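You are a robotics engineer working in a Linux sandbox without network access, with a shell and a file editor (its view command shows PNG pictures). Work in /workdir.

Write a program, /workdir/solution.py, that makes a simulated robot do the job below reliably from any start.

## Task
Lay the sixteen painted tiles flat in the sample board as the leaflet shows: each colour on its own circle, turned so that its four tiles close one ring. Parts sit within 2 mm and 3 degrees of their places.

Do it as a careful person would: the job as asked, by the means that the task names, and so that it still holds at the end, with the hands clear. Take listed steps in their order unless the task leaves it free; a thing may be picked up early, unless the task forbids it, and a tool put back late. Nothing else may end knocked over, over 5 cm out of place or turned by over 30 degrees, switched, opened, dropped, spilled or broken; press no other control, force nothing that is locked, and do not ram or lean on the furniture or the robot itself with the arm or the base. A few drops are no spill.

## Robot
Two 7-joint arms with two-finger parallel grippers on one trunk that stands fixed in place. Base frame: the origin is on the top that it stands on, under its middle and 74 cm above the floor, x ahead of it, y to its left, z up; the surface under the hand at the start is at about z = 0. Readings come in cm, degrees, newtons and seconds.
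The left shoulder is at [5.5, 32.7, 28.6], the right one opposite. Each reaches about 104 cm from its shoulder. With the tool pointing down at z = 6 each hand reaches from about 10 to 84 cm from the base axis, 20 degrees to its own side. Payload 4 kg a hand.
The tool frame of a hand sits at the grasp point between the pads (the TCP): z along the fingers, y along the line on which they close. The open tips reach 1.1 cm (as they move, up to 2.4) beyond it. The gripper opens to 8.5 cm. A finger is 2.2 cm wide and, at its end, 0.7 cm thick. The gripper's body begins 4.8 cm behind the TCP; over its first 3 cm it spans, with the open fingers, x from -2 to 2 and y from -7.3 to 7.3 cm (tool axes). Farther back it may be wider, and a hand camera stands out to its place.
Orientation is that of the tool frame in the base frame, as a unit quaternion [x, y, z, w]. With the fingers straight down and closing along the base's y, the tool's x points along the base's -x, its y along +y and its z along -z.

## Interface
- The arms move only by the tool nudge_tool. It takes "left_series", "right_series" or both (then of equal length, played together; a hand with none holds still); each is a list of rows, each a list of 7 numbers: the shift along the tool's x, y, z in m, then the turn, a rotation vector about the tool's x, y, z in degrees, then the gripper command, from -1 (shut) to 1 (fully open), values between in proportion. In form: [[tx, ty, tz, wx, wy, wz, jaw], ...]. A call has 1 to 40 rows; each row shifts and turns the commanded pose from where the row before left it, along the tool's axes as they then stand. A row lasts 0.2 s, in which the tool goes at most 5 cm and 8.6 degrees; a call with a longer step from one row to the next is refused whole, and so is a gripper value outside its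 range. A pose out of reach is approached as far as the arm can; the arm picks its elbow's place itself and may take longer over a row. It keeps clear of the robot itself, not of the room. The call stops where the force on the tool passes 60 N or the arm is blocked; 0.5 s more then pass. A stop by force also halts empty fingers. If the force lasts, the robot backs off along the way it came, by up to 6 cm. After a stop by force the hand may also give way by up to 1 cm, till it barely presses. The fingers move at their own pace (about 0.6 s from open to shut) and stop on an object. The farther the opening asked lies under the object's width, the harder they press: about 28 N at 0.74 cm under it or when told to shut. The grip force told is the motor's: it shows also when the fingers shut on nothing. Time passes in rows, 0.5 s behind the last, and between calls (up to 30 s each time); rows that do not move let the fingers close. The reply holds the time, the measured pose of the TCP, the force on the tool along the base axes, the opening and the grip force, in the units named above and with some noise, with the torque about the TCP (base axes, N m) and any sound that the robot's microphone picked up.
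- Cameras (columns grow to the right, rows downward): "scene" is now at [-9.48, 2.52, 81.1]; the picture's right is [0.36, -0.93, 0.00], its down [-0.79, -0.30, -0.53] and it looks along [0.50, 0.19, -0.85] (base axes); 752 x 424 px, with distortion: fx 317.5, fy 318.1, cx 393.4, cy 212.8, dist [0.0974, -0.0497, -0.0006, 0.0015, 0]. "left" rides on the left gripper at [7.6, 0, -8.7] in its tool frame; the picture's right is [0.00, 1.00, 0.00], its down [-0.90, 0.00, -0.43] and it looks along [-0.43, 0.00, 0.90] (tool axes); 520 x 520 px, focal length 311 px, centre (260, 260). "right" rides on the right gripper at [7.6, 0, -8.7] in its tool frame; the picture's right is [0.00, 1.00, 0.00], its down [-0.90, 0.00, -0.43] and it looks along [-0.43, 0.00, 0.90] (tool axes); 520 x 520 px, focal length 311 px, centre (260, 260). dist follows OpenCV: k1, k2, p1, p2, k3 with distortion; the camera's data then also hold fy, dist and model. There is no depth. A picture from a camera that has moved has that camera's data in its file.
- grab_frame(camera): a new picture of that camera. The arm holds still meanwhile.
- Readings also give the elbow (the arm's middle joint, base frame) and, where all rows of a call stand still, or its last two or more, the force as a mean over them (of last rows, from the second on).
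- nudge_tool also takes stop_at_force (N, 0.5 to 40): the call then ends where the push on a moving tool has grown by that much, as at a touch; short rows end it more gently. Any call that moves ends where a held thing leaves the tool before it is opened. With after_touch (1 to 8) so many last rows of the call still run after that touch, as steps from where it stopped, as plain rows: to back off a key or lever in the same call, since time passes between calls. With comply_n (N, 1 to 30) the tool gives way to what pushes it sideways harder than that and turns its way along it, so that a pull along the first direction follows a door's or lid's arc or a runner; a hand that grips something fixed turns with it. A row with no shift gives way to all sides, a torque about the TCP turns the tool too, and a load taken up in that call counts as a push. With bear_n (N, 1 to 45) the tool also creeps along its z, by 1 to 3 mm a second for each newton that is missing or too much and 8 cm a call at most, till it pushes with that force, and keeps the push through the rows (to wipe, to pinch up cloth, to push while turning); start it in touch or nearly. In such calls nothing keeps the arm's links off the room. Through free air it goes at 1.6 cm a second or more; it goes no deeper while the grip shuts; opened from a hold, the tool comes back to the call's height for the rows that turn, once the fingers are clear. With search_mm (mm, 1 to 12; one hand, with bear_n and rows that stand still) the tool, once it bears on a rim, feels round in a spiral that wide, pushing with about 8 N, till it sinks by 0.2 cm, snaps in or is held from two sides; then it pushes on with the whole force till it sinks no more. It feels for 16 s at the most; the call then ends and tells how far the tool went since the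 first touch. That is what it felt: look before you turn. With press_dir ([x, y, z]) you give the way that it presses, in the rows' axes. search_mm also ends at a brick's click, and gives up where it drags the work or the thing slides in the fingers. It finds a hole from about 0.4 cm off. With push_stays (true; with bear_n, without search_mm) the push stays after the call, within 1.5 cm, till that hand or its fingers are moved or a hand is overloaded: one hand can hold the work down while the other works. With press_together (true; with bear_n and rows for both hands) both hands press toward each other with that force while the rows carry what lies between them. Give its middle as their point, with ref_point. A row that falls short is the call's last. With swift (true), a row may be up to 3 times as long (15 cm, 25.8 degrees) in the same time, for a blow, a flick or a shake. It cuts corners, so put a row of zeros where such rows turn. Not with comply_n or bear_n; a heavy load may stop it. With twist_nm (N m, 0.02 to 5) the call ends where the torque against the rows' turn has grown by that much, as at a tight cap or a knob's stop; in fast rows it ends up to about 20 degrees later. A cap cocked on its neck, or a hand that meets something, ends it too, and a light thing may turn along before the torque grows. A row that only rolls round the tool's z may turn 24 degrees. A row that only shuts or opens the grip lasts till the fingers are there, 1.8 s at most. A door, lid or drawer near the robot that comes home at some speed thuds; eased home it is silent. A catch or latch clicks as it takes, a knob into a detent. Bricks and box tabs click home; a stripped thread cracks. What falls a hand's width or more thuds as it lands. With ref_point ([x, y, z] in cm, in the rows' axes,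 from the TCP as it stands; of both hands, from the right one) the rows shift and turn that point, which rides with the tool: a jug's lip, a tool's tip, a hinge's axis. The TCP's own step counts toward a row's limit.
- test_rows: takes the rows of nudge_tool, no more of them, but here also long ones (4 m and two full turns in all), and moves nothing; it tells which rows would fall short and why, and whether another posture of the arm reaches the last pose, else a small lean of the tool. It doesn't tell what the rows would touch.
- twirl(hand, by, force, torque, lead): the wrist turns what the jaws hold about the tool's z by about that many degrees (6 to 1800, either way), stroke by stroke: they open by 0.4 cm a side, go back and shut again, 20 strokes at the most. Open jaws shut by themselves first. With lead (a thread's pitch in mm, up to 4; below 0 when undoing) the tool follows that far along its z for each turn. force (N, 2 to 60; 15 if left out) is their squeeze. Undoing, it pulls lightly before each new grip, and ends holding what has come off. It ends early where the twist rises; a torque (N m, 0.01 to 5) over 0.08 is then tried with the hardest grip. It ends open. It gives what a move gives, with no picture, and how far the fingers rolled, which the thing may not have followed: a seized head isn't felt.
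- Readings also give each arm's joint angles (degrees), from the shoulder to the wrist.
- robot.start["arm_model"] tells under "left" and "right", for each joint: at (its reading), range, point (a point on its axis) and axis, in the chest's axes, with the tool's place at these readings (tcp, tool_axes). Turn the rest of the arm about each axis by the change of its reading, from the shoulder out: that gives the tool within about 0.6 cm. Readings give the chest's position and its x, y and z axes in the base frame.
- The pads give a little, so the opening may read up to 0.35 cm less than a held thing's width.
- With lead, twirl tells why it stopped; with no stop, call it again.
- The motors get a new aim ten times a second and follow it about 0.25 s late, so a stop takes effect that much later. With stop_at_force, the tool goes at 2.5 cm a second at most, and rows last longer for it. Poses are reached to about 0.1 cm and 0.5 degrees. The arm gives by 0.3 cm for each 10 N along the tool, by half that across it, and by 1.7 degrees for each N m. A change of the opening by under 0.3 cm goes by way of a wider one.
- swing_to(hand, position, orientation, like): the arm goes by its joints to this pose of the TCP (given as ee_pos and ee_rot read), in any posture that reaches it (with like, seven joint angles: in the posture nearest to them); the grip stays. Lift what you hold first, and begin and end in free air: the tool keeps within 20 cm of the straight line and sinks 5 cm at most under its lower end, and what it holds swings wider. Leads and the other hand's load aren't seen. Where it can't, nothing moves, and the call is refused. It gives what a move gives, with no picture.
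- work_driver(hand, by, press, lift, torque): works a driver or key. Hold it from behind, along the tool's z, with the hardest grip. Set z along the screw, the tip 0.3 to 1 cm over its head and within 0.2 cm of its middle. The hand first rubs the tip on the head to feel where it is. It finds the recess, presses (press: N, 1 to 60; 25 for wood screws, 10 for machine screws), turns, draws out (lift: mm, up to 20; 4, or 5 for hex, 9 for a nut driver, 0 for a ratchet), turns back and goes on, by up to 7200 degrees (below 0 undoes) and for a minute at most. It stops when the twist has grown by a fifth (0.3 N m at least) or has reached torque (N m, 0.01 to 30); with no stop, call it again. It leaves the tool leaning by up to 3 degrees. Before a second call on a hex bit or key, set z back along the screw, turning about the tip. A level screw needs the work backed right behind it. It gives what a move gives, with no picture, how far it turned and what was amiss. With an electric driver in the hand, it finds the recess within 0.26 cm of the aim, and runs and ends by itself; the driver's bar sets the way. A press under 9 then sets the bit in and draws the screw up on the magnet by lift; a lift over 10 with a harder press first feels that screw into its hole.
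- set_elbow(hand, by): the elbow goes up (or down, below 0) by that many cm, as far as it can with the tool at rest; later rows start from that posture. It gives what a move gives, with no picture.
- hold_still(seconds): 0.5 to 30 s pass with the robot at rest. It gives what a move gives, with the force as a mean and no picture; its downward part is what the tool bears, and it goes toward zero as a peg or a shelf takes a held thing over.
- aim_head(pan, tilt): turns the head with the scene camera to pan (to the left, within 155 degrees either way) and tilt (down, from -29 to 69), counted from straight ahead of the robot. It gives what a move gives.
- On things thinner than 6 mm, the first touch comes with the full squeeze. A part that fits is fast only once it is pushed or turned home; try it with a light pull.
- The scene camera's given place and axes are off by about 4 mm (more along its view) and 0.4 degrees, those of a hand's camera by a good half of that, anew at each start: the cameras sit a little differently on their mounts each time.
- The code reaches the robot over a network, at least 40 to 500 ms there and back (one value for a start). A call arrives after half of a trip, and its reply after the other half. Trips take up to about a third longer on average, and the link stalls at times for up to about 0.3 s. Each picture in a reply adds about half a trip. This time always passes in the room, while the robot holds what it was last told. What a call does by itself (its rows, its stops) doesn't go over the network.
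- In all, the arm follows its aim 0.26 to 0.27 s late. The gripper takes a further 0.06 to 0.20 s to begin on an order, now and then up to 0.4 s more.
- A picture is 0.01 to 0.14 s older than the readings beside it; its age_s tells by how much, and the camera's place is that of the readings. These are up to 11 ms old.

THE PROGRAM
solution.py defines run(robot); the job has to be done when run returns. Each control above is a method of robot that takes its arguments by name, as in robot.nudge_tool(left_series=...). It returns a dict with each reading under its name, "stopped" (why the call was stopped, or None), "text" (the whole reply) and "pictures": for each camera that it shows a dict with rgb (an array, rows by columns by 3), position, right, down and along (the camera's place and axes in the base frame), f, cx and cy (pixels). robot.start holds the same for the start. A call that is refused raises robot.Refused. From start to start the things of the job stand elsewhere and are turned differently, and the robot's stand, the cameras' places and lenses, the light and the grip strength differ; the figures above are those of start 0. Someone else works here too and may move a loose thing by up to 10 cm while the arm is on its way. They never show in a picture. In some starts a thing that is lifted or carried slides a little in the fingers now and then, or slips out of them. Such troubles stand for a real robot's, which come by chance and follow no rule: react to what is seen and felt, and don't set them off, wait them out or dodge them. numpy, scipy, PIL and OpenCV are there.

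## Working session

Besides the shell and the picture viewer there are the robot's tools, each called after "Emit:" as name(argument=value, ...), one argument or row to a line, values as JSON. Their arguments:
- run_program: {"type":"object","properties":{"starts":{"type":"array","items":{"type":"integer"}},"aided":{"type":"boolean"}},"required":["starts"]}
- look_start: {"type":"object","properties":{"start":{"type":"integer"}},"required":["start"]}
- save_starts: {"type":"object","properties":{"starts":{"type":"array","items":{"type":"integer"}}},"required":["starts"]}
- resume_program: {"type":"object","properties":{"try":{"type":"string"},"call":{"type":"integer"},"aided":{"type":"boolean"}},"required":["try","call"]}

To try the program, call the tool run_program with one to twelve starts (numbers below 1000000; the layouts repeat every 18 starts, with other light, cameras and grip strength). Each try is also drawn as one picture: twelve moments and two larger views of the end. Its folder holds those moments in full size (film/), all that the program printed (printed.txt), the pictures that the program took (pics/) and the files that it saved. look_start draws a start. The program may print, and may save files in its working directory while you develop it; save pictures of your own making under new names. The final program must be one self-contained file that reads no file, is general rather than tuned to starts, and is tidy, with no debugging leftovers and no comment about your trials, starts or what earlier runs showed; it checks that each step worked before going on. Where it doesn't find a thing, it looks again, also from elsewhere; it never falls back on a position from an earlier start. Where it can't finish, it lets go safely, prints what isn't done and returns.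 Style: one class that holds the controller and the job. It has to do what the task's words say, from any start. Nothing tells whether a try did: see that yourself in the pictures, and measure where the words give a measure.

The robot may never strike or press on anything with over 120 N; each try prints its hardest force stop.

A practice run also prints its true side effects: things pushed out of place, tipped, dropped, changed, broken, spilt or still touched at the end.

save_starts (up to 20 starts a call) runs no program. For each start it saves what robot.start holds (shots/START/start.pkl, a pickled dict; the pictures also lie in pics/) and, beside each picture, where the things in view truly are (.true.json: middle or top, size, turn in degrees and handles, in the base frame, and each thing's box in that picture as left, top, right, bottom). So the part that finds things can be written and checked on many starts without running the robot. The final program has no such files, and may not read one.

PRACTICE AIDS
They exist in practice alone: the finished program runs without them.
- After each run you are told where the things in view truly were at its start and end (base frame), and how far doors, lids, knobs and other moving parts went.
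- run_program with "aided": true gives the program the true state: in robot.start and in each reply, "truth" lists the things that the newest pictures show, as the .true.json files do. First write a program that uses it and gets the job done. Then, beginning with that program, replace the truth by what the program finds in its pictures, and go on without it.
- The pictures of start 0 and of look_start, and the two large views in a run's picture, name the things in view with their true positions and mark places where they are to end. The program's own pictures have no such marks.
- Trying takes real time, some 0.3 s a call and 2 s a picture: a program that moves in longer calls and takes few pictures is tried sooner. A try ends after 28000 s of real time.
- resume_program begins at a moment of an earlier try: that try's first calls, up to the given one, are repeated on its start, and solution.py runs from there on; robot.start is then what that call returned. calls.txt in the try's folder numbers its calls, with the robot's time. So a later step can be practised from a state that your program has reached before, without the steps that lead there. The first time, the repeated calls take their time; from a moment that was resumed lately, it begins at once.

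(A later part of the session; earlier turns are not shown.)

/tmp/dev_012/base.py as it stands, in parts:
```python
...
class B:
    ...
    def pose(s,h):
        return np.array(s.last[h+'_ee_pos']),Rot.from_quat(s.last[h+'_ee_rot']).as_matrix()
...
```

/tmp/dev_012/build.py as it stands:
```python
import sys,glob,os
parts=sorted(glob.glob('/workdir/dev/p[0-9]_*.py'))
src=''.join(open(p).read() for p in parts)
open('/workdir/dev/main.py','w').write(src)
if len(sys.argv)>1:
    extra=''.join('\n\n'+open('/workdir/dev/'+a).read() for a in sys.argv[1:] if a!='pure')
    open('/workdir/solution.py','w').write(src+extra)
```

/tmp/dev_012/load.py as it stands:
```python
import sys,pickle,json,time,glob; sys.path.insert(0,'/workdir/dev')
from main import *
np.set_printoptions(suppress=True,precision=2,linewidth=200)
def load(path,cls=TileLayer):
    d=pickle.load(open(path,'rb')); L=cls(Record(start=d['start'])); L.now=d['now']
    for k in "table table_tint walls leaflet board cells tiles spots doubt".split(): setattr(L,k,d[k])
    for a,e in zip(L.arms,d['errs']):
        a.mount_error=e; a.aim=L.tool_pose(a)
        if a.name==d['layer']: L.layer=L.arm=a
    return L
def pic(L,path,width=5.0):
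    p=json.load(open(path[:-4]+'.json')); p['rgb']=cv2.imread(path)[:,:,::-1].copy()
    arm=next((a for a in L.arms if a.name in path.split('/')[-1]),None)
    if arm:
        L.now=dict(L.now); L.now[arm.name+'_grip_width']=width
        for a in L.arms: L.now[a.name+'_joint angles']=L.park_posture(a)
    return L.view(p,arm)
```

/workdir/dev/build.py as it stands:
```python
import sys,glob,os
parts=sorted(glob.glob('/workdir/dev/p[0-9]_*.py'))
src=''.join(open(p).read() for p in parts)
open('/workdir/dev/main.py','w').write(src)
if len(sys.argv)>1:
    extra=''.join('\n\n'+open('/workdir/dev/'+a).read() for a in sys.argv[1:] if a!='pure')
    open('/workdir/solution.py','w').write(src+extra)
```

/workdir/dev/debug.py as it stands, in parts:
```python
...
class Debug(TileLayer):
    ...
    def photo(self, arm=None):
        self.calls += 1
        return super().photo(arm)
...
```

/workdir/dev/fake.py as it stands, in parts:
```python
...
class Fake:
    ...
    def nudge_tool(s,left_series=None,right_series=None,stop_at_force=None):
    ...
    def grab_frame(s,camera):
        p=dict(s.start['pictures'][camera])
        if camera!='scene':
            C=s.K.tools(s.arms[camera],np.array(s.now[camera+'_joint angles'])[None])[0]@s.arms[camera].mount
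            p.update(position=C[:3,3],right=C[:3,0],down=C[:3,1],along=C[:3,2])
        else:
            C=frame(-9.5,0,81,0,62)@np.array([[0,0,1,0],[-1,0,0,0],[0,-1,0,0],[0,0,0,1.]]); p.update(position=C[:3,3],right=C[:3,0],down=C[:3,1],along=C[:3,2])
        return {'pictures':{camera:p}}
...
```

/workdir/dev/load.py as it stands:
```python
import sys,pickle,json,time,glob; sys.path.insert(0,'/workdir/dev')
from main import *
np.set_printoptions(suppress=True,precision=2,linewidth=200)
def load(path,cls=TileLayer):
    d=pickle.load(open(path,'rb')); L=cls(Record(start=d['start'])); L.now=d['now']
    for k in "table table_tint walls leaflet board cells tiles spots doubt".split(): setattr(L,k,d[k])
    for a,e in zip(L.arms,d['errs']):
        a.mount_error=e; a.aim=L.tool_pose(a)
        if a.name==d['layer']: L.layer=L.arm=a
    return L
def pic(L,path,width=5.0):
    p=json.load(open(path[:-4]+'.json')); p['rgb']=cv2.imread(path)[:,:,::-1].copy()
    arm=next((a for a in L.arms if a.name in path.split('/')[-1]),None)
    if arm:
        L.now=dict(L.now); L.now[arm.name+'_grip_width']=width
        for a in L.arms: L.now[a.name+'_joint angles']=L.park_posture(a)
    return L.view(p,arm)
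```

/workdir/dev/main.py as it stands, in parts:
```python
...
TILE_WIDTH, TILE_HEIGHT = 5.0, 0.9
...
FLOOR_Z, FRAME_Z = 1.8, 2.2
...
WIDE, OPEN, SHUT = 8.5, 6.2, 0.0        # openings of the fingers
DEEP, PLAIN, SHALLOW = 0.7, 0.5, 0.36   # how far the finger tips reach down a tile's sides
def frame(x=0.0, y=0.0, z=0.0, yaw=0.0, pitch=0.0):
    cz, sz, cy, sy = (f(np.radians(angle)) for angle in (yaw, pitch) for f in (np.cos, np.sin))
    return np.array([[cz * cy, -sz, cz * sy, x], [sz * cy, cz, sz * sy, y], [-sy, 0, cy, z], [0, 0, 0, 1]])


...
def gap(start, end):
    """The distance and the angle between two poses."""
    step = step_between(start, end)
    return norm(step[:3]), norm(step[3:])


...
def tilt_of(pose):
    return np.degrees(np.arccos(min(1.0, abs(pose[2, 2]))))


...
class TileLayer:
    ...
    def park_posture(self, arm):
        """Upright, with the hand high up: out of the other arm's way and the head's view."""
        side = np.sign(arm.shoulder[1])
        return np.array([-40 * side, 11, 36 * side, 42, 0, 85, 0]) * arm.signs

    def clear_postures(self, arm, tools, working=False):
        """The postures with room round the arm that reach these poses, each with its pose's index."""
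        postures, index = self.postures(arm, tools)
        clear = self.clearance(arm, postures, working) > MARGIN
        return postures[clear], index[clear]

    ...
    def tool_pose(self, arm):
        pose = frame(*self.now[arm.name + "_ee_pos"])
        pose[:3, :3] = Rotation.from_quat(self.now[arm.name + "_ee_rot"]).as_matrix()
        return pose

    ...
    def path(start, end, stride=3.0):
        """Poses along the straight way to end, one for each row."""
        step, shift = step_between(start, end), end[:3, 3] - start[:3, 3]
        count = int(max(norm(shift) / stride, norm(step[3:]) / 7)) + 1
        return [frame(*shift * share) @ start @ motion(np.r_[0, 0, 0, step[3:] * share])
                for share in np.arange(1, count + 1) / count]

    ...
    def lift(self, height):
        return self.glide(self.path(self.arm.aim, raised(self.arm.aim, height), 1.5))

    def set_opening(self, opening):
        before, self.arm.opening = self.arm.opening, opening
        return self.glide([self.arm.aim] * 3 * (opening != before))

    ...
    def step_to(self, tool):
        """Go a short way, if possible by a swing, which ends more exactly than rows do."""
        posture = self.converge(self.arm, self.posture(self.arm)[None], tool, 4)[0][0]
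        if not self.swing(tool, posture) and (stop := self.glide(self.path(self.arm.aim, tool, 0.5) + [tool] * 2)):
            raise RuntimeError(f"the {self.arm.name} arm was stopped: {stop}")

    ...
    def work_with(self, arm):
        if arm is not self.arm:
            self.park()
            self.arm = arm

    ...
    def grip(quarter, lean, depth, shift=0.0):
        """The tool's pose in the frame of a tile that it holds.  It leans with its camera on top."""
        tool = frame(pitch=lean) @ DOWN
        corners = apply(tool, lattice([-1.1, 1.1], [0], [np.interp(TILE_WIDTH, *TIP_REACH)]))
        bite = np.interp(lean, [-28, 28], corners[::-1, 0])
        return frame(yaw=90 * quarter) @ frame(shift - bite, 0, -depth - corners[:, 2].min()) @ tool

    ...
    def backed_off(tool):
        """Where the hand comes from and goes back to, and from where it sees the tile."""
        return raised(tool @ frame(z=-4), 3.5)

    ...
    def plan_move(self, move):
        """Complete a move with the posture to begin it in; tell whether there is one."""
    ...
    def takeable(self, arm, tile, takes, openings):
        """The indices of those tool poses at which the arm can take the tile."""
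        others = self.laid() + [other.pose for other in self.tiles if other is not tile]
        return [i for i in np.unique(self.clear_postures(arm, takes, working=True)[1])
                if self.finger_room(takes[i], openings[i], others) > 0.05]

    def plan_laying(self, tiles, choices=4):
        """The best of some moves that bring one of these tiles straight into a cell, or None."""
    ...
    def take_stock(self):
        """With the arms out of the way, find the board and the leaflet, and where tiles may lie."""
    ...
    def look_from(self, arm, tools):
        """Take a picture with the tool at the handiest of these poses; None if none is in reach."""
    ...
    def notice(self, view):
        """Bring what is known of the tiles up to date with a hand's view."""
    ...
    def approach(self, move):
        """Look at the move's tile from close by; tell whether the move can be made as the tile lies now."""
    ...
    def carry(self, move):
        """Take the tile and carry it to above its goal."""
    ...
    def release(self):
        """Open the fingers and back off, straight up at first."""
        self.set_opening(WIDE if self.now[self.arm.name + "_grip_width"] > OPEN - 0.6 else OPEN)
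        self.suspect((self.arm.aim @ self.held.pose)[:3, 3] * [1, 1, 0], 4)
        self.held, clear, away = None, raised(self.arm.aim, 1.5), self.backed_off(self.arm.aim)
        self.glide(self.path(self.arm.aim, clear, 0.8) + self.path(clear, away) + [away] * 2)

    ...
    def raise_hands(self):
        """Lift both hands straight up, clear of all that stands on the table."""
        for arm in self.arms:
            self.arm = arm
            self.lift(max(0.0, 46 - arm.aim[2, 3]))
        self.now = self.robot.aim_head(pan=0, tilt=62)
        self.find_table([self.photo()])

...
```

```bash
cd /workdir; grep -E "REFUSED|NOGLIDE|fell short" runs/014_start{13,5,6}/log.txt | cut -c1-400; grep "board fit" runs/014_start5/log.txt | awk '{ if ($(NF-2) < 0.8*$(NF-1) || $(NF-2)<60) print }'; grep -h "leaflet score" runs/014_start*/log.txt | awk '{ if ($6>$7) print }'; grep -h "leaflet score" runs/014_start15/log.txt | head -30 | cut -d' ' -f5- | tr '\n' ';'
```

```text
49s/46r/4c #18 board fit [46.25  4.97] 1.245 1514 2291 0.668
102s/133r/26c #35 board fit [46.24  4.9 ] 1.248 201 258 0.141
125s/166r/32c #48 board fit [46.3   4.89] 1.295 148 195 0.131
269s/381r/62c #127 board fit [46.24  4.94] 1.194 19 21 0.059
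372s/528r/82c #164 board fit [46.23  4.97] 1.092 21 34 0.137
529s/733r/111c #257 board fit [46.34  4.91] 0.924 33 37 0.354
0.994 0.600 [50.5 15.   0. ] 270.000;0.908 1.058 [50.5 15.5  0. ] 270.000;0.536 0.750 [50.5 15.   0. ] 270.000;0.628 0.750 [ 58.5 -35.    0. ] 31.500;0.995 1.145 [50.5 15.   0. ] 270.000;0.500 0.750 [-8. 38.  0.] 90.000;0.666 0.816 [50.5 15.   0. ] 270.000;0.653 0.803 [50.5 15.   0. ] 270.000;0.551 0.750 [50.5 15.   0. ] 270.000;0.500 0.750 [-7.5 36.   0. ] 90.000;0.705 0.855 [50. 15.  0.] 270.000;0.990 1.140 [50.5 15.   0. ] 270.000;0.525 0.750 [50.5 15.   0. ] 270.000;0.928 1.078 [50.5 15.5  0. ] 270.000;0.922 1.072 [50.5 14.   0. ] 270.000;0.543 0.750 [50. 16.  0.] 268.500;0.580 0.750 [50.5 15.   0. ] 270.000;0.710 0.860 [50.5 14.   0. ] 270.000;0.988 1.138 [50. 15.  0.] 270.000;0.500 0.750 [-7.5 36.   0. ] 90.000;0.995 1.145 [50.5 15.   0. ] 270.000;0.926 1.076 [50.5 14.5  0. ] 270.000;0.807 0.957 [50. 14.  0.] 270.000;0.519 0.750 [50.5 15.   0. ] 270.000;0.544 0.750 [49.5 35.5  0. ] 199.500;0.500 0.750 [-7.5 40.5  0. ] 90.000;0.828 0.978 [50.  9.  0.] 270.000;0.995 1.145 [50.5 15.   0. ] 270.000;0.996 1.146 [50.5 15.   0. ] 270.000;0.582 0.750 [50.5 15.   0. ] 270.000;
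```

```bash
cd /workdir; n=$(grep -n "#339 move" runs/014_start15/log.txt | cut -d: -f1); sed -n "$((n-2)),$((n+16))p" runs/014_start15/log.txt | cut -c1-250; grep -n -i "force\|blocked" runs/014_start15/log.txt | grep -v "as much as" | cut -c1-400; grep -n "tiles [0-9]" runs/014_start15/log.txt | tail -42 | grep "13\.\|14\." | cut -c1-200
```

```text
776s/1001r/194c #338 tiles 2 laid 14 [[grey [14.44  3.72  3.13] 79.439 0.969]]
776s/1004r/194c #339 leaflet score 0.500 0.750 [-7.5 40.5  0. ] 90.000
776s/1004r/195c #339 move right grey [14.44  3.72  3.13] 79.439 to [15.9  10.78  2.7 ] lean 0.000 skew 0.000 7.235 [ 77.41  23.99   0.01 114.88   0.88  41.3  -88.63]
781s/1006r/195c #340    swing_to right [14.38  3.75 12.39] err [-0.02 -0.01 -0.06  0.12 -0.11 -0.01] dq 0.311 dt 4.100 None 6.210 [ 77.  24.  -0. 115.   1.  41. -89.] room 4.563
781s/1008r/196c #341 tiles 2 laid 14 [[grey [14.42  3.68  3.15] 79.364 0.959]]
784s/1011r/196c #343    swing_to right [14.41  3.69  4.91] err [-0.01  0.02  0.05 -0.17 -0.02 -0.08] dq 0.284 dt 3.500 None 6.210 [ 77.  34.   0. 119.   1.  28. -89.] room 2.909
785s/1012r/196c #344    nudge_tool right [14.41  3.69  4.91] err [-0.01 -0.26 -0.59 -0.18 -0.14 -0.08] dq 0 dt 1.300 the tile is not in the fingers 0.000 [ 77.  33.  -0. 118.   1.  29. -88.] room 3.083
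789s/1015r/196c #345    nudge_tool right [14.44  3.95  5.5 ] err [ 0.    0.   -0.03  0.11 -0.01  0.  ] dq 0 dt 1.900 None 6.270 [ 77.  33.  -0. 118.   1.  29. -89.] room 3.090
791s/1017r/196c #346    nudge_tool right [14.42  3.97 13.  ] err [-0.09  0.   -0.14  0.11 -0.01  0.  ] dq 0 dt 2.000 None 6.270 [ 77.  23.  -0. 114.   1.  43. -88.] room 4.660
791s/1019r/197c #347 tiles 1 laid 14 []
795s/1023r/198c #348    swing_to right [ 44.65 -12.54  20.67] err [ 0.07 -0.05 -0.05  0.08  0.06  0.  ] dq 0.831 dt 4.200 None 6.270 [  53.   28.   28.   92.   -3.   67. -114.] room 10.907
795s/1025r/198c #349 tiles 1 laid 14 []
800s/1029r/199c #350    swing_to right [ 25.22 -31.98  26.12] err [ 0.06  0.01 -0.03  0.1  -0.12 -0.03] dq 2.589 dt 4.900 None 6.270 [  56.   13.   50.  114.    2.   86. -156.] room 6.905
800s/1031r/200c #351 tiles 1 laid 14 []
803s/1034r/201c #352    swing_to right [ 22.33 -32.39  22.09] err [ 0.01 -0.   -0.05 -0.   -0.12 -0.07] dq 0.801 dt 3.200 None 6.270 [  71.    7.   53.  127.    8.   72. -144.] room 3.993
806s/1035r/201c #353    swing_to right [ 57.22 -21.32  31.85] err [-0.    0.01 -0.02  0.06  0.19 -0.09] dq 0.949 dt 2.600 None 6.270 [  73.   20.   49.  105.   38.   40. -142.] room 11.268
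809s/1038r/201c #354    swing_to right [67.83 12.92 43.95] err [-0.01 -0.09  0.01 -0.08 -0.02 -0.12] dq 4.603 dt 2.700 None 6.270 [  74.   34.   45.   83.   63.    8. -137.] room 2.988
813s/1042r/201c #355    swing_to right [34.19 46.72 20.12] err [ 0.06  0.02 -0.03  0.02 -0.15 -0.  ] dq 2.798 dt 4.100 None 6.270 [  76.   62.   36.   40.  125.  -56. -137.] room 10.464
813s/1043r/201c #356 tiles 1 laid 14 []
519:1068s/1388r/261c #452 tiles 1 laid 15 [[grey [13.66 -0.48  1.77] 83.350 0.972]]
524:1079s/1405r/266c #456 tiles 1 laid 15 [[grey [13.64 -0.45  1.86] 83.348 0.976]]
532:1095s/1429r/267c #465 tiles 1 laid 15 [[grey [ 28.58 -14.39   0.9 ] 79.601 0.973]]
536:1101s/1440r/269c #468 tiles 1 laid 15 [[grey [ 28.55 -14.37   0.9 ] 79.457 0.974]]
```

```bash
cd /workdir; n=$(grep -n "#339 move" runs/014_start15/log.txt | cut -d: -f1); ls runs/014_start15/pics | grep right.png | sed -n '1,400p' | tr '\n' ' ' | cut -c1-1500 | tail -c 700; echo; awk '{print}' runs/014_start15/calls.txt | sed -n '340,352p'; grep -n "None\|stopped" -v runs/014_start15/log.txt | grep "swing_to\|nudge" | cut -c1-200 | head; sed -n 521,530p runs/014_start15/log.txt | cut -c1-330
```

```text
46_right.png 351_right.png 356_right.png 359_right.png 364_right.png 369_right.png 372_right.png 380_right.png 383_right.png 390_right.png 392_right.png 394_right.png 399_right.png 401_right.png 404_right.png 406_right.png 408_right.png 435_right.png 440_right.png 445_right.png 447_right.png 449_right.png 451_right.png 454_right.png 458_right.png 461_right.png 463_right.png 465_right.png 467_right.png 469_right.png 473_right.png 476_right.png 478_right.png 480_right.png 488_right.png 490_right.png 492_right.png 494_right.png 497_right.png 500_right.png 504_right.png 513_right.png 516_right.png 521_right.png 526_right.png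 528_right.png 530_right.png 532_right.png 535_right.png 537_right.png 

340 768.0 s nudge_tool
341 770.9 s nudge_tool
342 772.6 s hold_still
343 774.5 s nudge_tool
344 776.5 s nudge_tool
345 776.7 s grab_frame
346 778.3 s grab_frame
347 780.6 s swing_to
348 780.9 s grab_frame
349 782.5 s test_rows
350 784.1 s swing_to
351 785.4 s nudge_tool
352 787.1 s hold_still
64:133s/171r/37c #54    nudge_tool right [29.11 21.43  6.82] err [16.14 32.44 -0.13 -0.22  0.24 -8.55] dq 0 dt 2.400 the tile is not in the fingers 0.000 [ 47.  35.  24. 112. -22.  37.  -6.] room 6.85
205:362s/487r/77c #169    nudge_tool right [22.45 22.17  6.82] err [-31.7    8.55  -0.05   0.08  -0.09 -19.33] dq 0 dt 2.400 the tile is not in the fingers 0.010 [ 11.  36. -49. 128.  49.  37.   7.] r
250:455s/615r/96c #210    nudge_tool right [21.89 16.91  6.82] err [-7.96  1.04 -0.05  0.07 -0.25 21.08] dq 0 dt 3.100 the tile is not in the fingers 0.010 [ 35.  52. -56. 103.  52.  56. -51.] room 7.
317:611s/809r/144c #269    nudge_tool left [ 29.22 -14.41   6.78] err [  5.52  66.98   5.37 -22.93   0.17  22.37] dq 0 dt 2.200 the tile is not in the fingers 0.000 [ -42.   48.  -34.  136. -125.  -64
395:771s/994r/192c #335    nudge_tool right [15.9  10.78  6.82] err [-0.01  4.39 -0.26  0.02  0.34  7.89] dq 0 dt 2.900 the tile is not in the fingers 0.000 [ 74.  33.  -4. 113.   4.  34. -95.] room 4
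404:785s/1012r/196c #344    nudge_tool right [14.41  3.69  4.91] err [-0.01 -0.26 -0.59 -0.18 -0.14 -0.08] dq 0 dt 1.300 the tile is not in the fingers 0.000 [ 77.  33.  -0. 118.   1.  29. -88.] room 
1068s/1395r/265c #453 move right grey [13.66 -0.48  1.77] 83.350 to [ 28.5 -14.5   0.9] lean 55.000 skew -14.000 157.076 [ 39.11  56.11 -57.54  93.37  30.46  79.77 147.38]
1076s/1400r/265c #454    nudge_tool right [18.42  3.16 23.71] err [-0.04 -0.02  0.05  0.18  0.12 -0.01] dq 0 dt 7.500 None 8.510 [ 26.  58. -74.  78.  23.  99. 114.] room 13.002
1079s/1403r/265c #455    swing_to right [14.9   1.37 10.57] err [-0.02  0.    0.04  0.01  0.06 -0.21] dq 0.459 dt 2.600 None 8.510 [ 39.  56. -58.  93.  31.  80. 147.] room 2.417
1079s/1405r/266c #456 tiles 1 laid 15 [[grey [13.64 -0.45  1.86] 83.348 0.976]]
1082s/1408r/266c #458    swing_to right [13.91 -0.21  3.62] err [-0.02  0.04  0.04  0.16 -0.21 -0.15] dq 0.347 dt 2.900 None 8.510 [ 40.  62. -54.  99.  36.  70. 144.] room 1.112
1083s/1411r/266c #459    nudge_tool right [13.91 -0.21  3.62] err [ 0.07  0.01 -0.    0.06 -0.14 -0.01] dq 0 dt 1.700 None 5.300 [ 40.  62. -54.  99.  36.  70. 144.] room 0.997
1086s/1417r/266c #460    nudge_tool right [ 28.89 -13.47   6.62] err [-0.03  0.07  0.11  0.19  0.07  0.21] dq 0 dt 3.200 None 5.260 [ 30.  69. -44.  86.  37. 101. 160.] room 5.682
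1088s/1419r/266c #461    nudge_tool right [ 28.89 -13.47   3.32] err [-0.06  0.02  0.02  0.19  0.07  0.21] dq 0 dt 1.500 None 5.260 [ 31.  73. -43.  85.  39.  99. 160.] room 2.440
1091s/1423r/266c #462    nudge_tool right [ 28.89 -13.47   2.12] err [ 0.1  -0.03 -0.14  0.11  0.01  0.16] dq 0 dt 3.300 stopped in row 11 (right hand): the force on the tool changed by as much as was asked; the commanded pose now lies on the row's line, as far along as the tool got 5.260 [ 31.  74. -43.  84.  39.  99. 160.] roo
1093s/1425r/266c #463    nudge_tool right [ 28.94 -13.43   2.28] err [-0.01  0.    0.01 -0.   -0.    0.  ] dq 0 dt 1.500 None 6.240 [ 31.  74. -43.  84.  39.  99. 160.] room 1.435
```

```bash
cd /workdir; python3 - <<'E'
import cv2,glob,numpy as np
fs=sorted(glob.glob('runs/014_start15/pics/*_right.png'))
print([f.split('/')[-1][:3] for f in fs if 335<int(f.split('/')[-1][:3])<365])
sel=[f for f in fs if int(f.split('/')[-1][:3]) in (345,346,348,351,355,356,359)]
ims=[cv2.imread(f) for f in sel[:4]]
cv2.imwrite('/tmp/m.png',np.hstack(ims)[:, :]); print(sel[:4])
E
sed -n 312,322p runs/014_start15/log.txt | cut -c1-230
```

```text
['337', '343', '346', '351', '356', '359', '364']
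['runs/014_start15/pics/346_right.png', 'runs/014_start15/pics/351_right.png', 'runs/014_start15/pics/356_right.png', 'runs/014_start15/pics/359_right.png']
602s/800r/143c #263    swing_to left [47.39 63.15 26.72] err [ 0.03 -0.02 -0.04 -0.08 -0.03  0.15] dq 2.775 dt 2.300 None 6.220 [ -53.   25.  -47.  102. -121.  -61.    2.] room 7.333
604s/802r/143c #264    swing_to left [14.33 56.39  8.81] err [ 0.01 -0.01  0.01 -0.02 -0.19  0.14] dq 4.150 dt 2.400 None 6.220 [ -53.   46.  -39.  133. -121.  -72.   -9.] room 5.746
604s/804r/143c #265 tiles 5 laid 11 [[green [11.12 58.    0.9 ] 62.015 0.981]]
607s/805r/144c #267    swing_to left [11.76 57.66  2.48] err [ 0.01 -0.07  0.05  0.09  0.04 -0.02] dq 3.568 dt 3.000 None 6.220 [ -50.   55.  -27.  135. -109.  -63.  -19.] room 3.144
609s/807r/144c #268    nudge_tool left [11.76 57.66  2.48] err [ 0.01 -0.03  0.02  0.01 -0.03 -0.18] dq 0 dt 1.600 None 4.970 [ -50.   55.  -27.  135. -108.  -63.  -19.] room 3.138
611s/809r/144c #269    nudge_tool left [ 29.22 -14.41   6.78] err [  5.52  66.98   5.37 -22.93   0.17  22.37] dq 0 dt 2.200 the tile is not in the fingers 0.000 [ -42.   48.  -34.  136. -125.  -64.  -19.] room 4.668
614s/811r/144c #270    nudge_tool left [13.42 51.13  6.88] err [0.02 0.05 0.08 0.   0.   0.  ] dq 0 dt 1.700 None 6.190 [ -43.   48.  -34.  136. -125.  -65.  -19.] room 4.660
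616s/812r/144c #271    nudge_tool left [15.99 49.91 13.2 ] err [-0.11 -0.11  0.14  0.    0.    0.  ] dq 0 dt 2.000 None 6.190 [ -44.   38.  -41.  131. -137.  -74.   -9.] room 6.162
616s/815r/145c #272 tiles 5 laid 11 [[green [11.14 57.91  0.9 ] 62.525 0.977]]
616s/818r/147c #273 leaflet score 0.995 1.145 [50.5 15.   0. ] 270.000
616s/846r/173c #273 move left green [11.14 57.91  0.9 ] 62.525 to [ 28.5 -14.5   0.9] lean 45.000 skew 0.000 90.050 [ -55.92   47.69  -42.83  132.26 -120.3   -74.87  -11.29]
```

View /tmp/m.png

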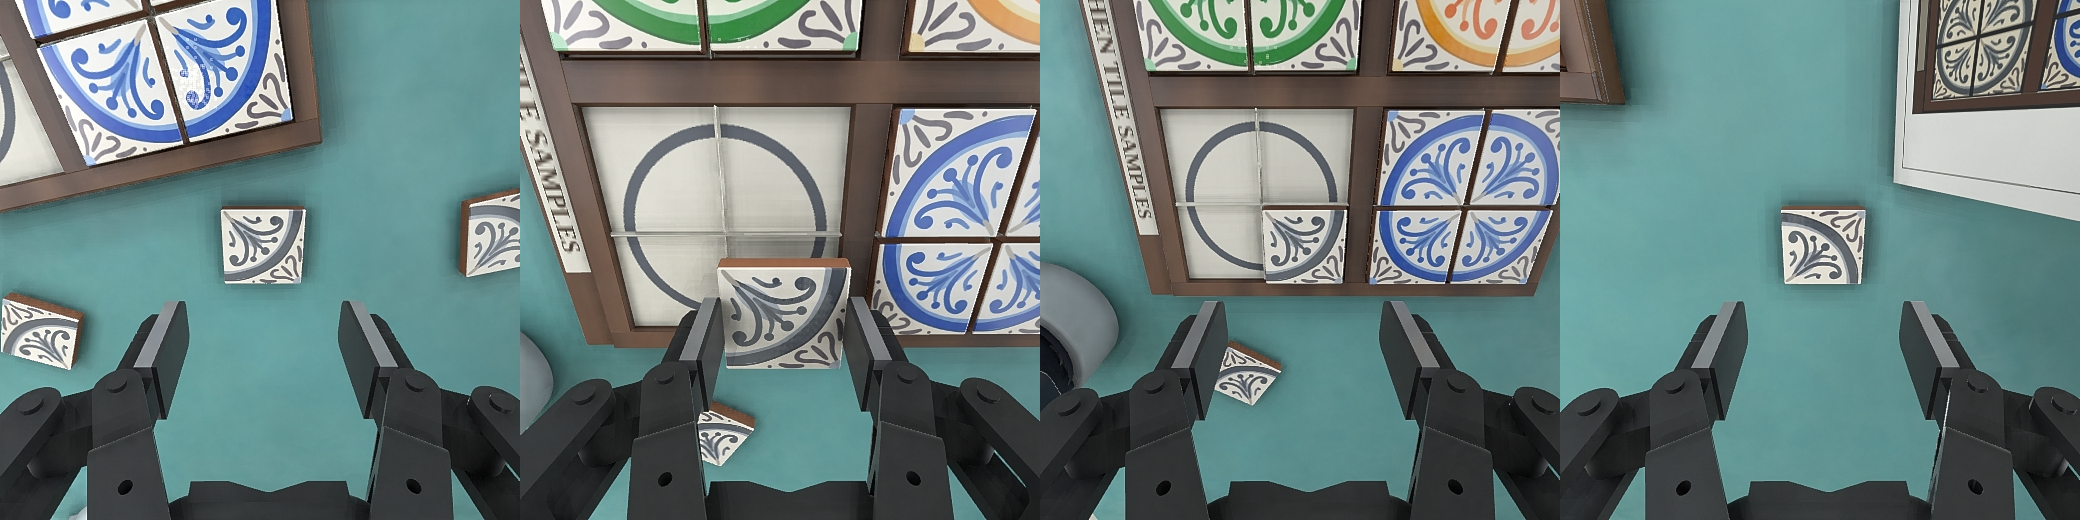

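```bash
cd /workdir; cat > dev/mont.py <<'E'
import cv2,glob,sys,numpy as np
run=sys.argv[1]; ims=[]
for n in sys.argv[2:]:
    f=glob.glob(f'/workdir/runs/{run}/pics/{int(n):03d}_*.png')[0]; im=cv2.resize(cv2.imread(f),(400,400)); cv2.putText(im,n,(5,20),0,.6,(0,0,255),2); ims.append(im)
while len(ims)%4: ims.append(ims[0]*0)
cv2.imwrite('/tmp/m.png',np.vstack([np.hstack(ims[i:i+4]) for i in range(0,len(ims),4)]))
E
python3 dev/mont.py 014_start15 380 383 390 392
```

```text
(no output)
```

View /tmp/m.png

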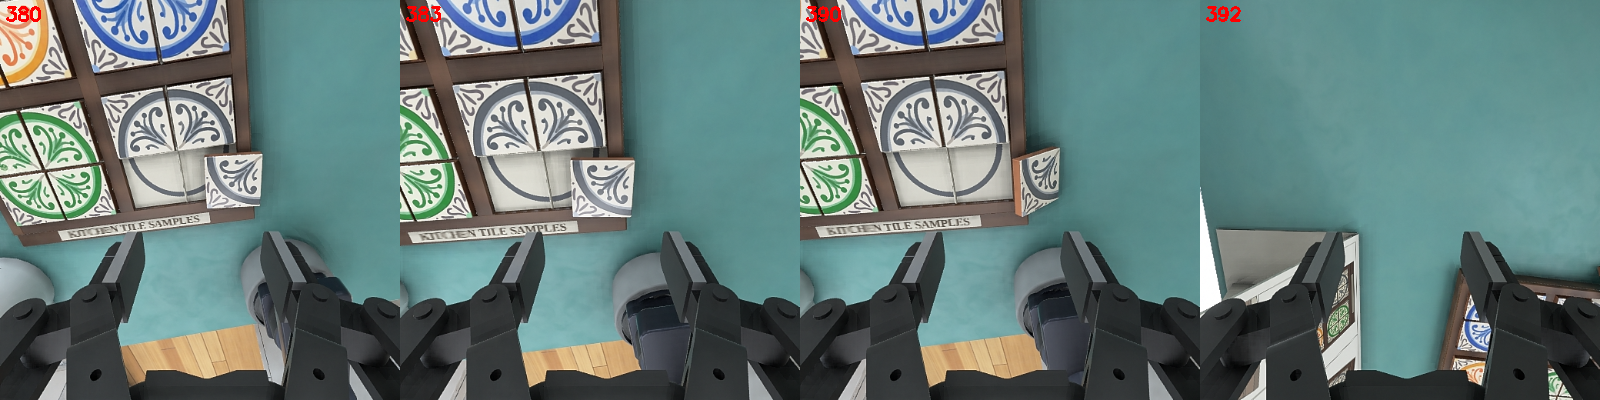

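```bash
cd /workdir; cp solution.py /tmp/solution_014.py; cat > solution.py <<'E'
def run(robot):
    def show(r): print(r['clock'], r['right_ee_pos'], r['right_contact_force'], r['right_grip_width'], r['stopped'])
    show(robot.start); print(list(robot.start), list(robot.start.get('pictures', {})))
    robot.grab_frame(camera='right')
    r = robot.nudge_tool(right_series=[[0,0,0,0,0,0,-1]]*3); show(r); print(r['text'][:600])
    robot.grab_frame(camera='right')
E
cat /tmp/cover.txt | tail -12
```

```text
  46  o o o o o o o o . . . .         .     . . . . . . . . . .  
  42    o o o o o o . . .                   . . . . . . . . . .  
  38    o o o o o . o . .                   . . . . . . . . . .  
  34    o o o o o . . . .                   . . . . . . . . . .  
  30    o o o o o . o . .                   . . . . . . . . . .  
  26    o o o o . o . . .                   . . . . . . . . . .  
  22    o o o o . o . . . .                 . . . . . . . . . .  
  18  o o o o o o . . o .                   . . . . . . . . . o  
  14  o o o o o o o f o o                   . . . . . . f   X f  
  10    o o o o o o o         o . . . . f f o . . . . f          
   6    X X o o o o X           . . . .       o o o o            
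   2    X o o o X X X         o . . . .       o f o . f          
```

Emit:
resume_program(
  try="014_start15",
  call=350,
)

```text
start 15: the program ran to its end; ended at 791 s after 3 calls; force stops 0; side effects: none; picture: runs/015_start15/film.png
truly, at the start (base frame, cm): sample board middle [24.1, 13.2, 1.1], turned -96.0 degrees; orange tile middle [44.8, -20.2, 0.5], turned 94.0 degrees; orange tile middle [30.8, 33.1, 0.5], turned 18.0 degrees; orange tile middle [35.8, 45.7, 0.5], turned 90.0 degrees; orange tile middle [42.8, 8.2, 0.5], turned -89.0 degrees; blue tile middle [40.5, 34.6, 0.5], turned 51.0 degrees; blue tile middle [27.1, 44.8, 0.5], turned 103.0 degrees; blue tile middle [28.3, -34.1, 0.5], turned -31.0 degrees; green tile middle [2.2, -22.3, 0.5], turned -162.0 degrees; green tile middle [35.8, 52.9, 0.5], turned -74.0 degrees; green tile middle [11.1, 58.1, 0.5], turned 62.0 degrees; green tile middle [29.1, -19.0, 0.5], turned 18.0 degrees; grey tile middle [13.9, -7.3, 0.5], turned 51.0 degrees; grey tile middle [31.2, -5.7, 0.5], turned -108.0 degrees; grey tile middle [45.9, -9.4, 0.5], turned -4.0 degrees; grey tile middle [18.0, 32.3, 0.5], turned 113.0 degrees
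truly, at the end (base frame, cm): sample board middle [24.1, 13.2, 1.1], turned -96.0 degrees; orange tile middle [34.3, 20.8, 2.3], turned -6.0 degrees; orange tile middle [28.5, 16.1, 2.3], turned 174.0 degrees; orange tile middle [33.8, 15.5, 2.3], turned -96.0 degrees; blue tile middle [32.6, 3.7, 2.3], turned -96.0 degrees; blue tile middle [27.3, 4.2, 2.3], turned 174.0 degrees; blue tile middle [27.8, 9.4, 2.3], turned 84.0 degrees; green tile middle [21.9, 16.8, 2.3], turned -96.0 degrees; green tile middle [18.3, 19.6, 2.9], turned -176.0 degrees; green tile middle [17.2, 23.0, 3.4], turned 84.0 degrees; green tile middle [22.5, 22.2, 2.3], turned -6.0 degrees; grey tile middle [15.9, 10.8, 2.3], turned 84.0 degrees; grey tile middle [20.6, 5.0, 2.3], turned -96.0 degrees; grey tile middle [18.0, 32.3, 0.5], turned 113.0 degrees
788.7 [14.39, 3.69, 4.89] [-0.6, -0.9, 0.2] 6.2 None
['stopped', 'text', 'clock', 'left_ee_pos', 'left_ee_rot', 'left_contact_force', 'left_ft_torque', 'left_grip_width', 'left_gripper_force', 'left_joint angles', 'left_elbow', 'right_ee_pos', 'right_ee_rot', 'right_contact_force', 'right_ft_torque', 'right_grip_width', 'right_gripper_force', 'right_joint angles', 'right_elbow', 'chest position', 'chest axes', 'head pan, tilt', 'pictures', 'arm_model'] []
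791.0 [14.4, 3.7, 4.93] [0.1, 0.1, -0.3] 0.0 None
clock: 791.0
left_ee_pos: [58.62, 24.13, 67.31]
left_ee_rot: [0.923, -0.058, 0.378, -0.036]
left_contact_force: [0.0, 0.3, -0.3]
left_mean force: [-0.17, 0.01, 0.16]
left_ft_torque: [0.06, 0.04, 0.01]
left_grip_width: 6.26
left_gripper_force: 0.1
left_joint angles: [38.1, 10.6, 32.6, 42.4, 1.5, 84.5, -0.7]
left_elbow: [12.88, 28.53, 69.56]
right_ee_pos: [14.4, 3.7, 4.93]
right_ee_rot: [0.996, -0.091, 0.004, 0.0]
right_contact_force: [0.1, 0.1, -0.3]
right_mean force: [-0.02, -0.06, -0.05]
right_ft_torque: [0.03, 0.0, 0.0]
right_grip_width: 0.0
right_gripper_force: 27.2
right_joint angles: [77.
```

```bash
cd /workdir; cat > dev/x_depth.py <<'E'
def run(robot):
    L = Debug(robot)
    L.raise_hands(); L.take_stock(); arm = L.layer; L.work_with(arm); L.set_opening(OPEN)
    colour = L.plan_laying(L.tiles).tile.colour; place = L.plan_laying(L.tiles).tile.pose
    def trial(depth, off, quarter=None):
        nonlocal place
        tile = min(L.tiles, key=lambda t: gap(t.pose, place)[0])
        ways = [tile.pose @ L.grip(q, 0, depth) for q in range(4)]
        take = min(ways, key=lambda w: gap(w, arm.aim)[1])
        L.look_from(arm, [L.backed_off(take)]); L.notice(L.photo(arm))
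        tile = min(L.tiles, key=lambda t: gap(t.pose, place)[0]); place = tile.pose
        take = min([tile.pose @ L.grip(q, 0, depth) for q in range(4)], key=lambda w: gap(w, arm.aim)[1]) @ frame(y=off)
        L.step_to(take); z0 = L.tool_pose(arm)[2, 3]
        stop = L.set_opening(SHUT); n = L.now; w = n[arm.name + '_grip_width']; dz = L.tool_pose(arm)[2, 3] - z0
        w2 = 0
        if w > 4:
            L.lift(2); L.lift(-1.9); w2 = L.now[arm.name + '_grip_width']
        else: L.lift(1.5)
        L.set_opening(OPEN); L.step_to(L.backed_off(take)); L.notice(L.photo(arm))
        t2 = min(L.tiles, key=lambda t: gap(t.pose, place)[0])
        print(f"z {place[2,3]:.2f} tilt {tilt_of(place):.1f} depth {depth} true {place[2,3]-(z0-2.12):.2f} off {off}: w {w} after {w2} dz {dz:.2f} F {n[arm.name+'_contact_force']} stop {stop and stop[:60]} moved {gap(t2.pose, place)[0]:.2f}")
        place = t2.pose
    for depth in (0.36, 0.28, 0.2, 0.12):
        for off in (0, 0.25, -0.45): trial(depth, off)
    tile = min(L.tiles, key=lambda t: gap(t.pose, place)[0])
    goal = L.board @ frame(12.0, -10.5, FRAME_Z + TILE_HEIGHT + 0.1, 5)
    for q in range(4):
        move = Record(arm=arm, tile=tile, cell=None, goal=goal, skew=np.eye(4), opening=OPEN, grip=L.grip(q, 0, PLAIN), cost=0)
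        if L.plan_move(move): break
    L.approach(move); L.carry(move); L.step_to(goal @ move.grip); L.release(); L.notice(L.photo(arm)); place = goal
    for depth in (0.6, 0.5, 0.36, 0.36, 0.28):
        for off in (0.25, -0.25): trial(depth, off)
E
python3 dev/build.py debug.py x_depth.py
```

```text
(no output)
```

Emit:
run_program(
  starts=[6],
)

```text
start 6: the program crashed; ended at 197 s after 131 calls; force stops 0; side effects: none; picture: runs/016_start6/film.png
truly, at the start (base frame, cm): sample board middle [44.3, 5.1, 1.1], turned -3.0 degrees; orange tile middle [80.2, 4.1, 0.5], turned -56.0 degrees; orange tile middle [12.0, 10.9, 0.5], turned 86.0 degrees; orange tile middle [10.8, -0.9, 0.5], turned -86.0 degrees; orange tile middle [72.3, -6.6, 0.5], turned -48.0 degrees; blue tile middle [32.1, -13.5, 0.5], turned -1.0 degrees; blue tile middle [33.6, -20.5, 0.5], turned -90.0 degrees; blue tile middle [25.3, -5.4, 0.5], turned -84.0 degrees; blue tile middle [77.3, 12.2, 0.5], turned -164.0 degrees; green tile middle [88.9, -3.3, 0.5], turned 172.0 degrees; green tile middle [24.4, 16.9, 0.5], turned 42.0 degrees; green tile middle [47.7, -20.8, 0.5], turned -1.0 degrees; green tile middle [59.3, -24.5, 0.5], turned -162.0 degrees; grey tile middle [73.0, -19.1, 0.5], turned -151.0 degrees; grey tile middle [62.9, -6.8, 0.5], turned -12.0 degrees; grey tile middle [68.0, 7.6, 0.5], turned -62.0 degrees
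truly, at the end (base frame, cm): sample board middle [44.3, 5.1, 1.1], turned -3.0 degrees; orange tile middle [80.2, 4.1, 0.5], turned -56.0 degrees; orange tile middle [12.0, 10.9, 0.5], turned 86.0 degrees; orange tile middle [10.8, -0.9, 0.5], turned -86.0 degrees; orange tile middle [80.6, -6.6, 0.5], turned -16.0 degrees; blue tile middle [32.1, -13.5, 0.5], turned -1.0 degrees; blue tile middle [33.6, -20.5, 0.5], turned -90.0 degrees; blue tile middle [25.3, -5.4, 0.5], turned -84.0 degrees; blue tile middle [77.3, 12.2, 0.5], turned -164.0 degrees; green tile middle [88.9, -3.3, 0.5], turned 172.0 degrees; green tile middle [24.4, 16.9, 0.5], turned 42.0 degrees; green tile middle [47.7, -20.8, 0.5], turned -1.0 degrees; green tile middle [59.3, -24.5, 0.5], turned -162.0 degrees; grey tile middle [73.0, -19.1, 0.5], turned -151.0 degrees; grey tile middle [74.1, -9.0, 0.5], turned -4.0 degrees; grey tile middle [68.0, 7.6, 0.5], turned -62.0 degrees
z 0.90 tilt 0.0 depth 0.36 true 0.42 off 0: w 4.98 after 4.98 dz 0.07 F [-0.5, 0.1, 0.0] stop None moved 0.05
z 0.90 tilt 0.0 depth 0.36 true 0.46 off 0.25: w 4.97 after 4.97 dz 0.23 F [0.9, -0.7, 2.8] stop None moved 0.37
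z 0.90 tilt 0.0 depth 0.36 true 0.38 off -0.45: w 0.0 after 0 dz 0.63 F [-0.3, 0.7, 6.5] stop None moved 1.36
z 0.90 tilt 0.0 depth 0.28 true 0.25 off 0: w 5.0 after 5.0 dz -0.03 F [0.7, -0.2, 0.3] stop None moved 0.14
z 0.90 tilt 0.0 depth 0.28 true 0.34 off 0.25: w 0.0 after 0 dz 0.59 F [-0.2, -0.4, 6.5] stop None moved 0.47
z 0.90 tilt 0.0 depth 0.28 true 0.34 off -0.45: w 0.0 after 0 dz 0.59 F [0.5, 0.6, 6.5] stop None moved 1.25
z 0.90 tilt 0.0 depth 0.2 true 0.20 off 0: w 0.02 after 0 dz 0.46 F [-0.5, 0.9, 5.5] stop None moved 2.21
z 0.90 tilt 0.0 depth 0.2 true 0.27 off 0.25: w 0.02 after 0 dz 0.53 F [0.3, -0.4, 6.0] stop None moved 2.33
z 0.90 tilt 0.0 depth 0.2 true 0.22 off -0.45: w 0.01 after 0 dz 0.48 F [-1.2, 1.0, 5.2] stop None moved 1.33
z 0.90 tilt 0.0 depth 0.12 true 0.12 off 0: w 0.0 after 0 dz 0.39 F [0.1, 0.2, 5.2] stop None moved 0.89
z 0.90 tilt 0.0 depth 0.12 true 0.05 off 0.25: w 0.0 after 0 dz 0.31 F [-0.5, 0.7, 4.7] stop None moved 0.90
z 0.90 tilt 0.0 depth 0.12 true 0.10 off -0.45: w 0.03 after 0 dz 0.35 F [1.2, -0.6, 3.8] stop None moved 0.13
Traceback (most recent call last):
  File "solution.py", line 1420, in run
    L.approach(move); L.carry(move); L.step_to(goal @ move.grip); L.release(); L.notice(L.photo(arm)); place = goal
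    ~~~~~~~~~~^^^^^^
  File "solution.py", line 1162, in approach
    if not self.travel(move.posture):
                       ^^^^^^^^^^^^
AttributeError: 'types.SimpleNamespace' object has no attribute 'posture'
```

```bash
cd /workdir; tail -5 /tmp/cover.txt; pkill -f t_cover; grep -c pressed runs/01[24]_start*/log.txt; cp runs/014_start15/survey.pkl lay/15.pkl; cp runs/014_start5/survey.pkl lay/5.pkl; cp runs/014_start6/survey.pkl lay/6.pkl; cat > /tmp/a.py <<'E'
import sys,re; sys.path.insert(0,'/workdir/dev')
from load import *
ways=list(product(range(4), (0, 15, -15, 30, -30, 45, 55, 63), (0, 1.2), (0, 14, -14, 26, -26)))
for p,cases in (('lay/0.pkl',[[98.0, 32.1, 71.0], [77.4, 36.3, 4.0], [73.4, 35.0, 62.0], [74.1, 31.2, 89.0], [73.6, 27.2, 58.0], [18.7, 35.0, 45.0], [17.4, 32.4, 67.0], [15.0, 35.3, 84.0], [1.3, -24.5, 26.0], [-2.5, -27.5, 81.0], [-9.4, -3.1, 3.0]]),('lay/2.pkl',[[66,48,10],[62,44,30],[14,-36,20],[6,62,20],[6,44,20],[2,48,50]])):
    L=load(p); L.now=dict(L.now)
    for a in L.arms: L.now[a.name+'_joint angles']=L.park_posture(a)
    for x,y,yaw in cases:
        t=Record(pose=frame(x,y,.9,yaw),colour='grey'); L.tiles=[t]
        takes=[t.pose@frame(yaw=w[3])@L.grip(w[0],w[1],DEEP,w[2]) for w in ways]
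        out=[]
        for a in L.arms:
            ok=L.takeable(a,t,takes,[WIDE if w[3] else OPEN for w in ways])
            out.append((len(ok),sum(len(L.clear_postures(a,L.backed_off(takes[i]))[0])>0 for i in ok)))
        print(p,x,y,yaw,out)
E
python3 /tmp/a.py
```

```text
   6    X X o o o o X           . . . .       o o o o            
   2    X o o o X X X         o . . . .       o f o . f          
  -2      o X X X X X X X   X f . . .         o o o o f X        
  -6            X X         X         X       X       f   X      
[[66.1, 47.3, 88.0], [65.4, 43.4, 14.0], [66.8, 39.7, 55.0], [62.8, 44.8, 17.0], [61.7, 40.6, 42.0], [13.2, -36.5, 37.0], [6.2, 68.4, 29.0], [5.4, 64.0, 40.0], [5.5, 44.3, 14.0], [1.6, 67.6, 62.0], [2.7, 51.3, 84.0], [1.9, 48.3, 4.0], [2.6, 44.8, 4.0], [-1.8, 59.3, 87.0], [-2.1, 56.7, 60.0], [-1.2, 52.2, 13.0], [-2.4, 47.9, 13.0], [-1.1, 44.2, 3.0], [-2.2, 40.6, 1.0], [-2.7, 35.2, 10.0], [-2.8, 28.6, 61.0], [-1.8, -28.0, 30.0], [-5.1, 51.8, 73.0], [-5.1, 47.5, 12.0], [-5.1, 27.9, 0.0], [-5.5, 9.0, 87.0], [-5.6, -7.3, 82.0], [-5.1, -31.6, 46.0]]
runs/012_start1/log.txt:0
runs/012_start2/log.txt:0
runs/012_start3/log.txt:0
runs/012_start4/log.txt:0
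runs/014_start13/log.txt:0
runs/014_start15/log.txt:0
runs/014_start5/log.txt:0
runs/014_start6/log.txt:1
lay/0.pkl 98.0 32.1 71.0 [(0, 0), (1, 1)]
lay/0.pkl 77.4 36.3 4.0 [(0, 0), (9, 5)]
lay/0.pkl 73.4 35.0 62.0 [(0, 0), (0, 0)]
lay/0.pkl 74.1 31.2 89.0 [(0, 0), (0, 0)]
lay/0.pkl 73.6 27.2 58.0 [(0, 0), (0, 0)]
lay/0.pkl 18.7 35.0 45.0 [(0, 0), (0, 0)]
lay/0.pkl 17.4 32.4 67.0 [(0, 0), (0, 0)]
lay/0.pkl 15.0 35.3 84.0 [(0, 0), (0, 0)]
lay/0.pkl 1.3 -24.5 26.0 [(1, 1), (4, 3)]
lay/0.pkl -2.5 -27.5 81.0 [(0, 0), (1, 0)]
lay/0.pkl -9.4 -3.1 3.0 [(0, 0), (0, 0)]
lay/2.pkl 66 48 10 [(0, 0), (108, 102)]
lay/2.pkl 62 44 30 [(0, 0), (151, 140)]
lay/2.pkl 14 -36 20 [(10, 10), (1, 1)]
lay/2.pkl 6 62 20 [(1, 1), (127, 122)]
lay/2.pkl 6 44 20 [(0, 0), (35, 28)]
lay/2.pkl 2 48 50 [(0, 0), (42, 37)]
```

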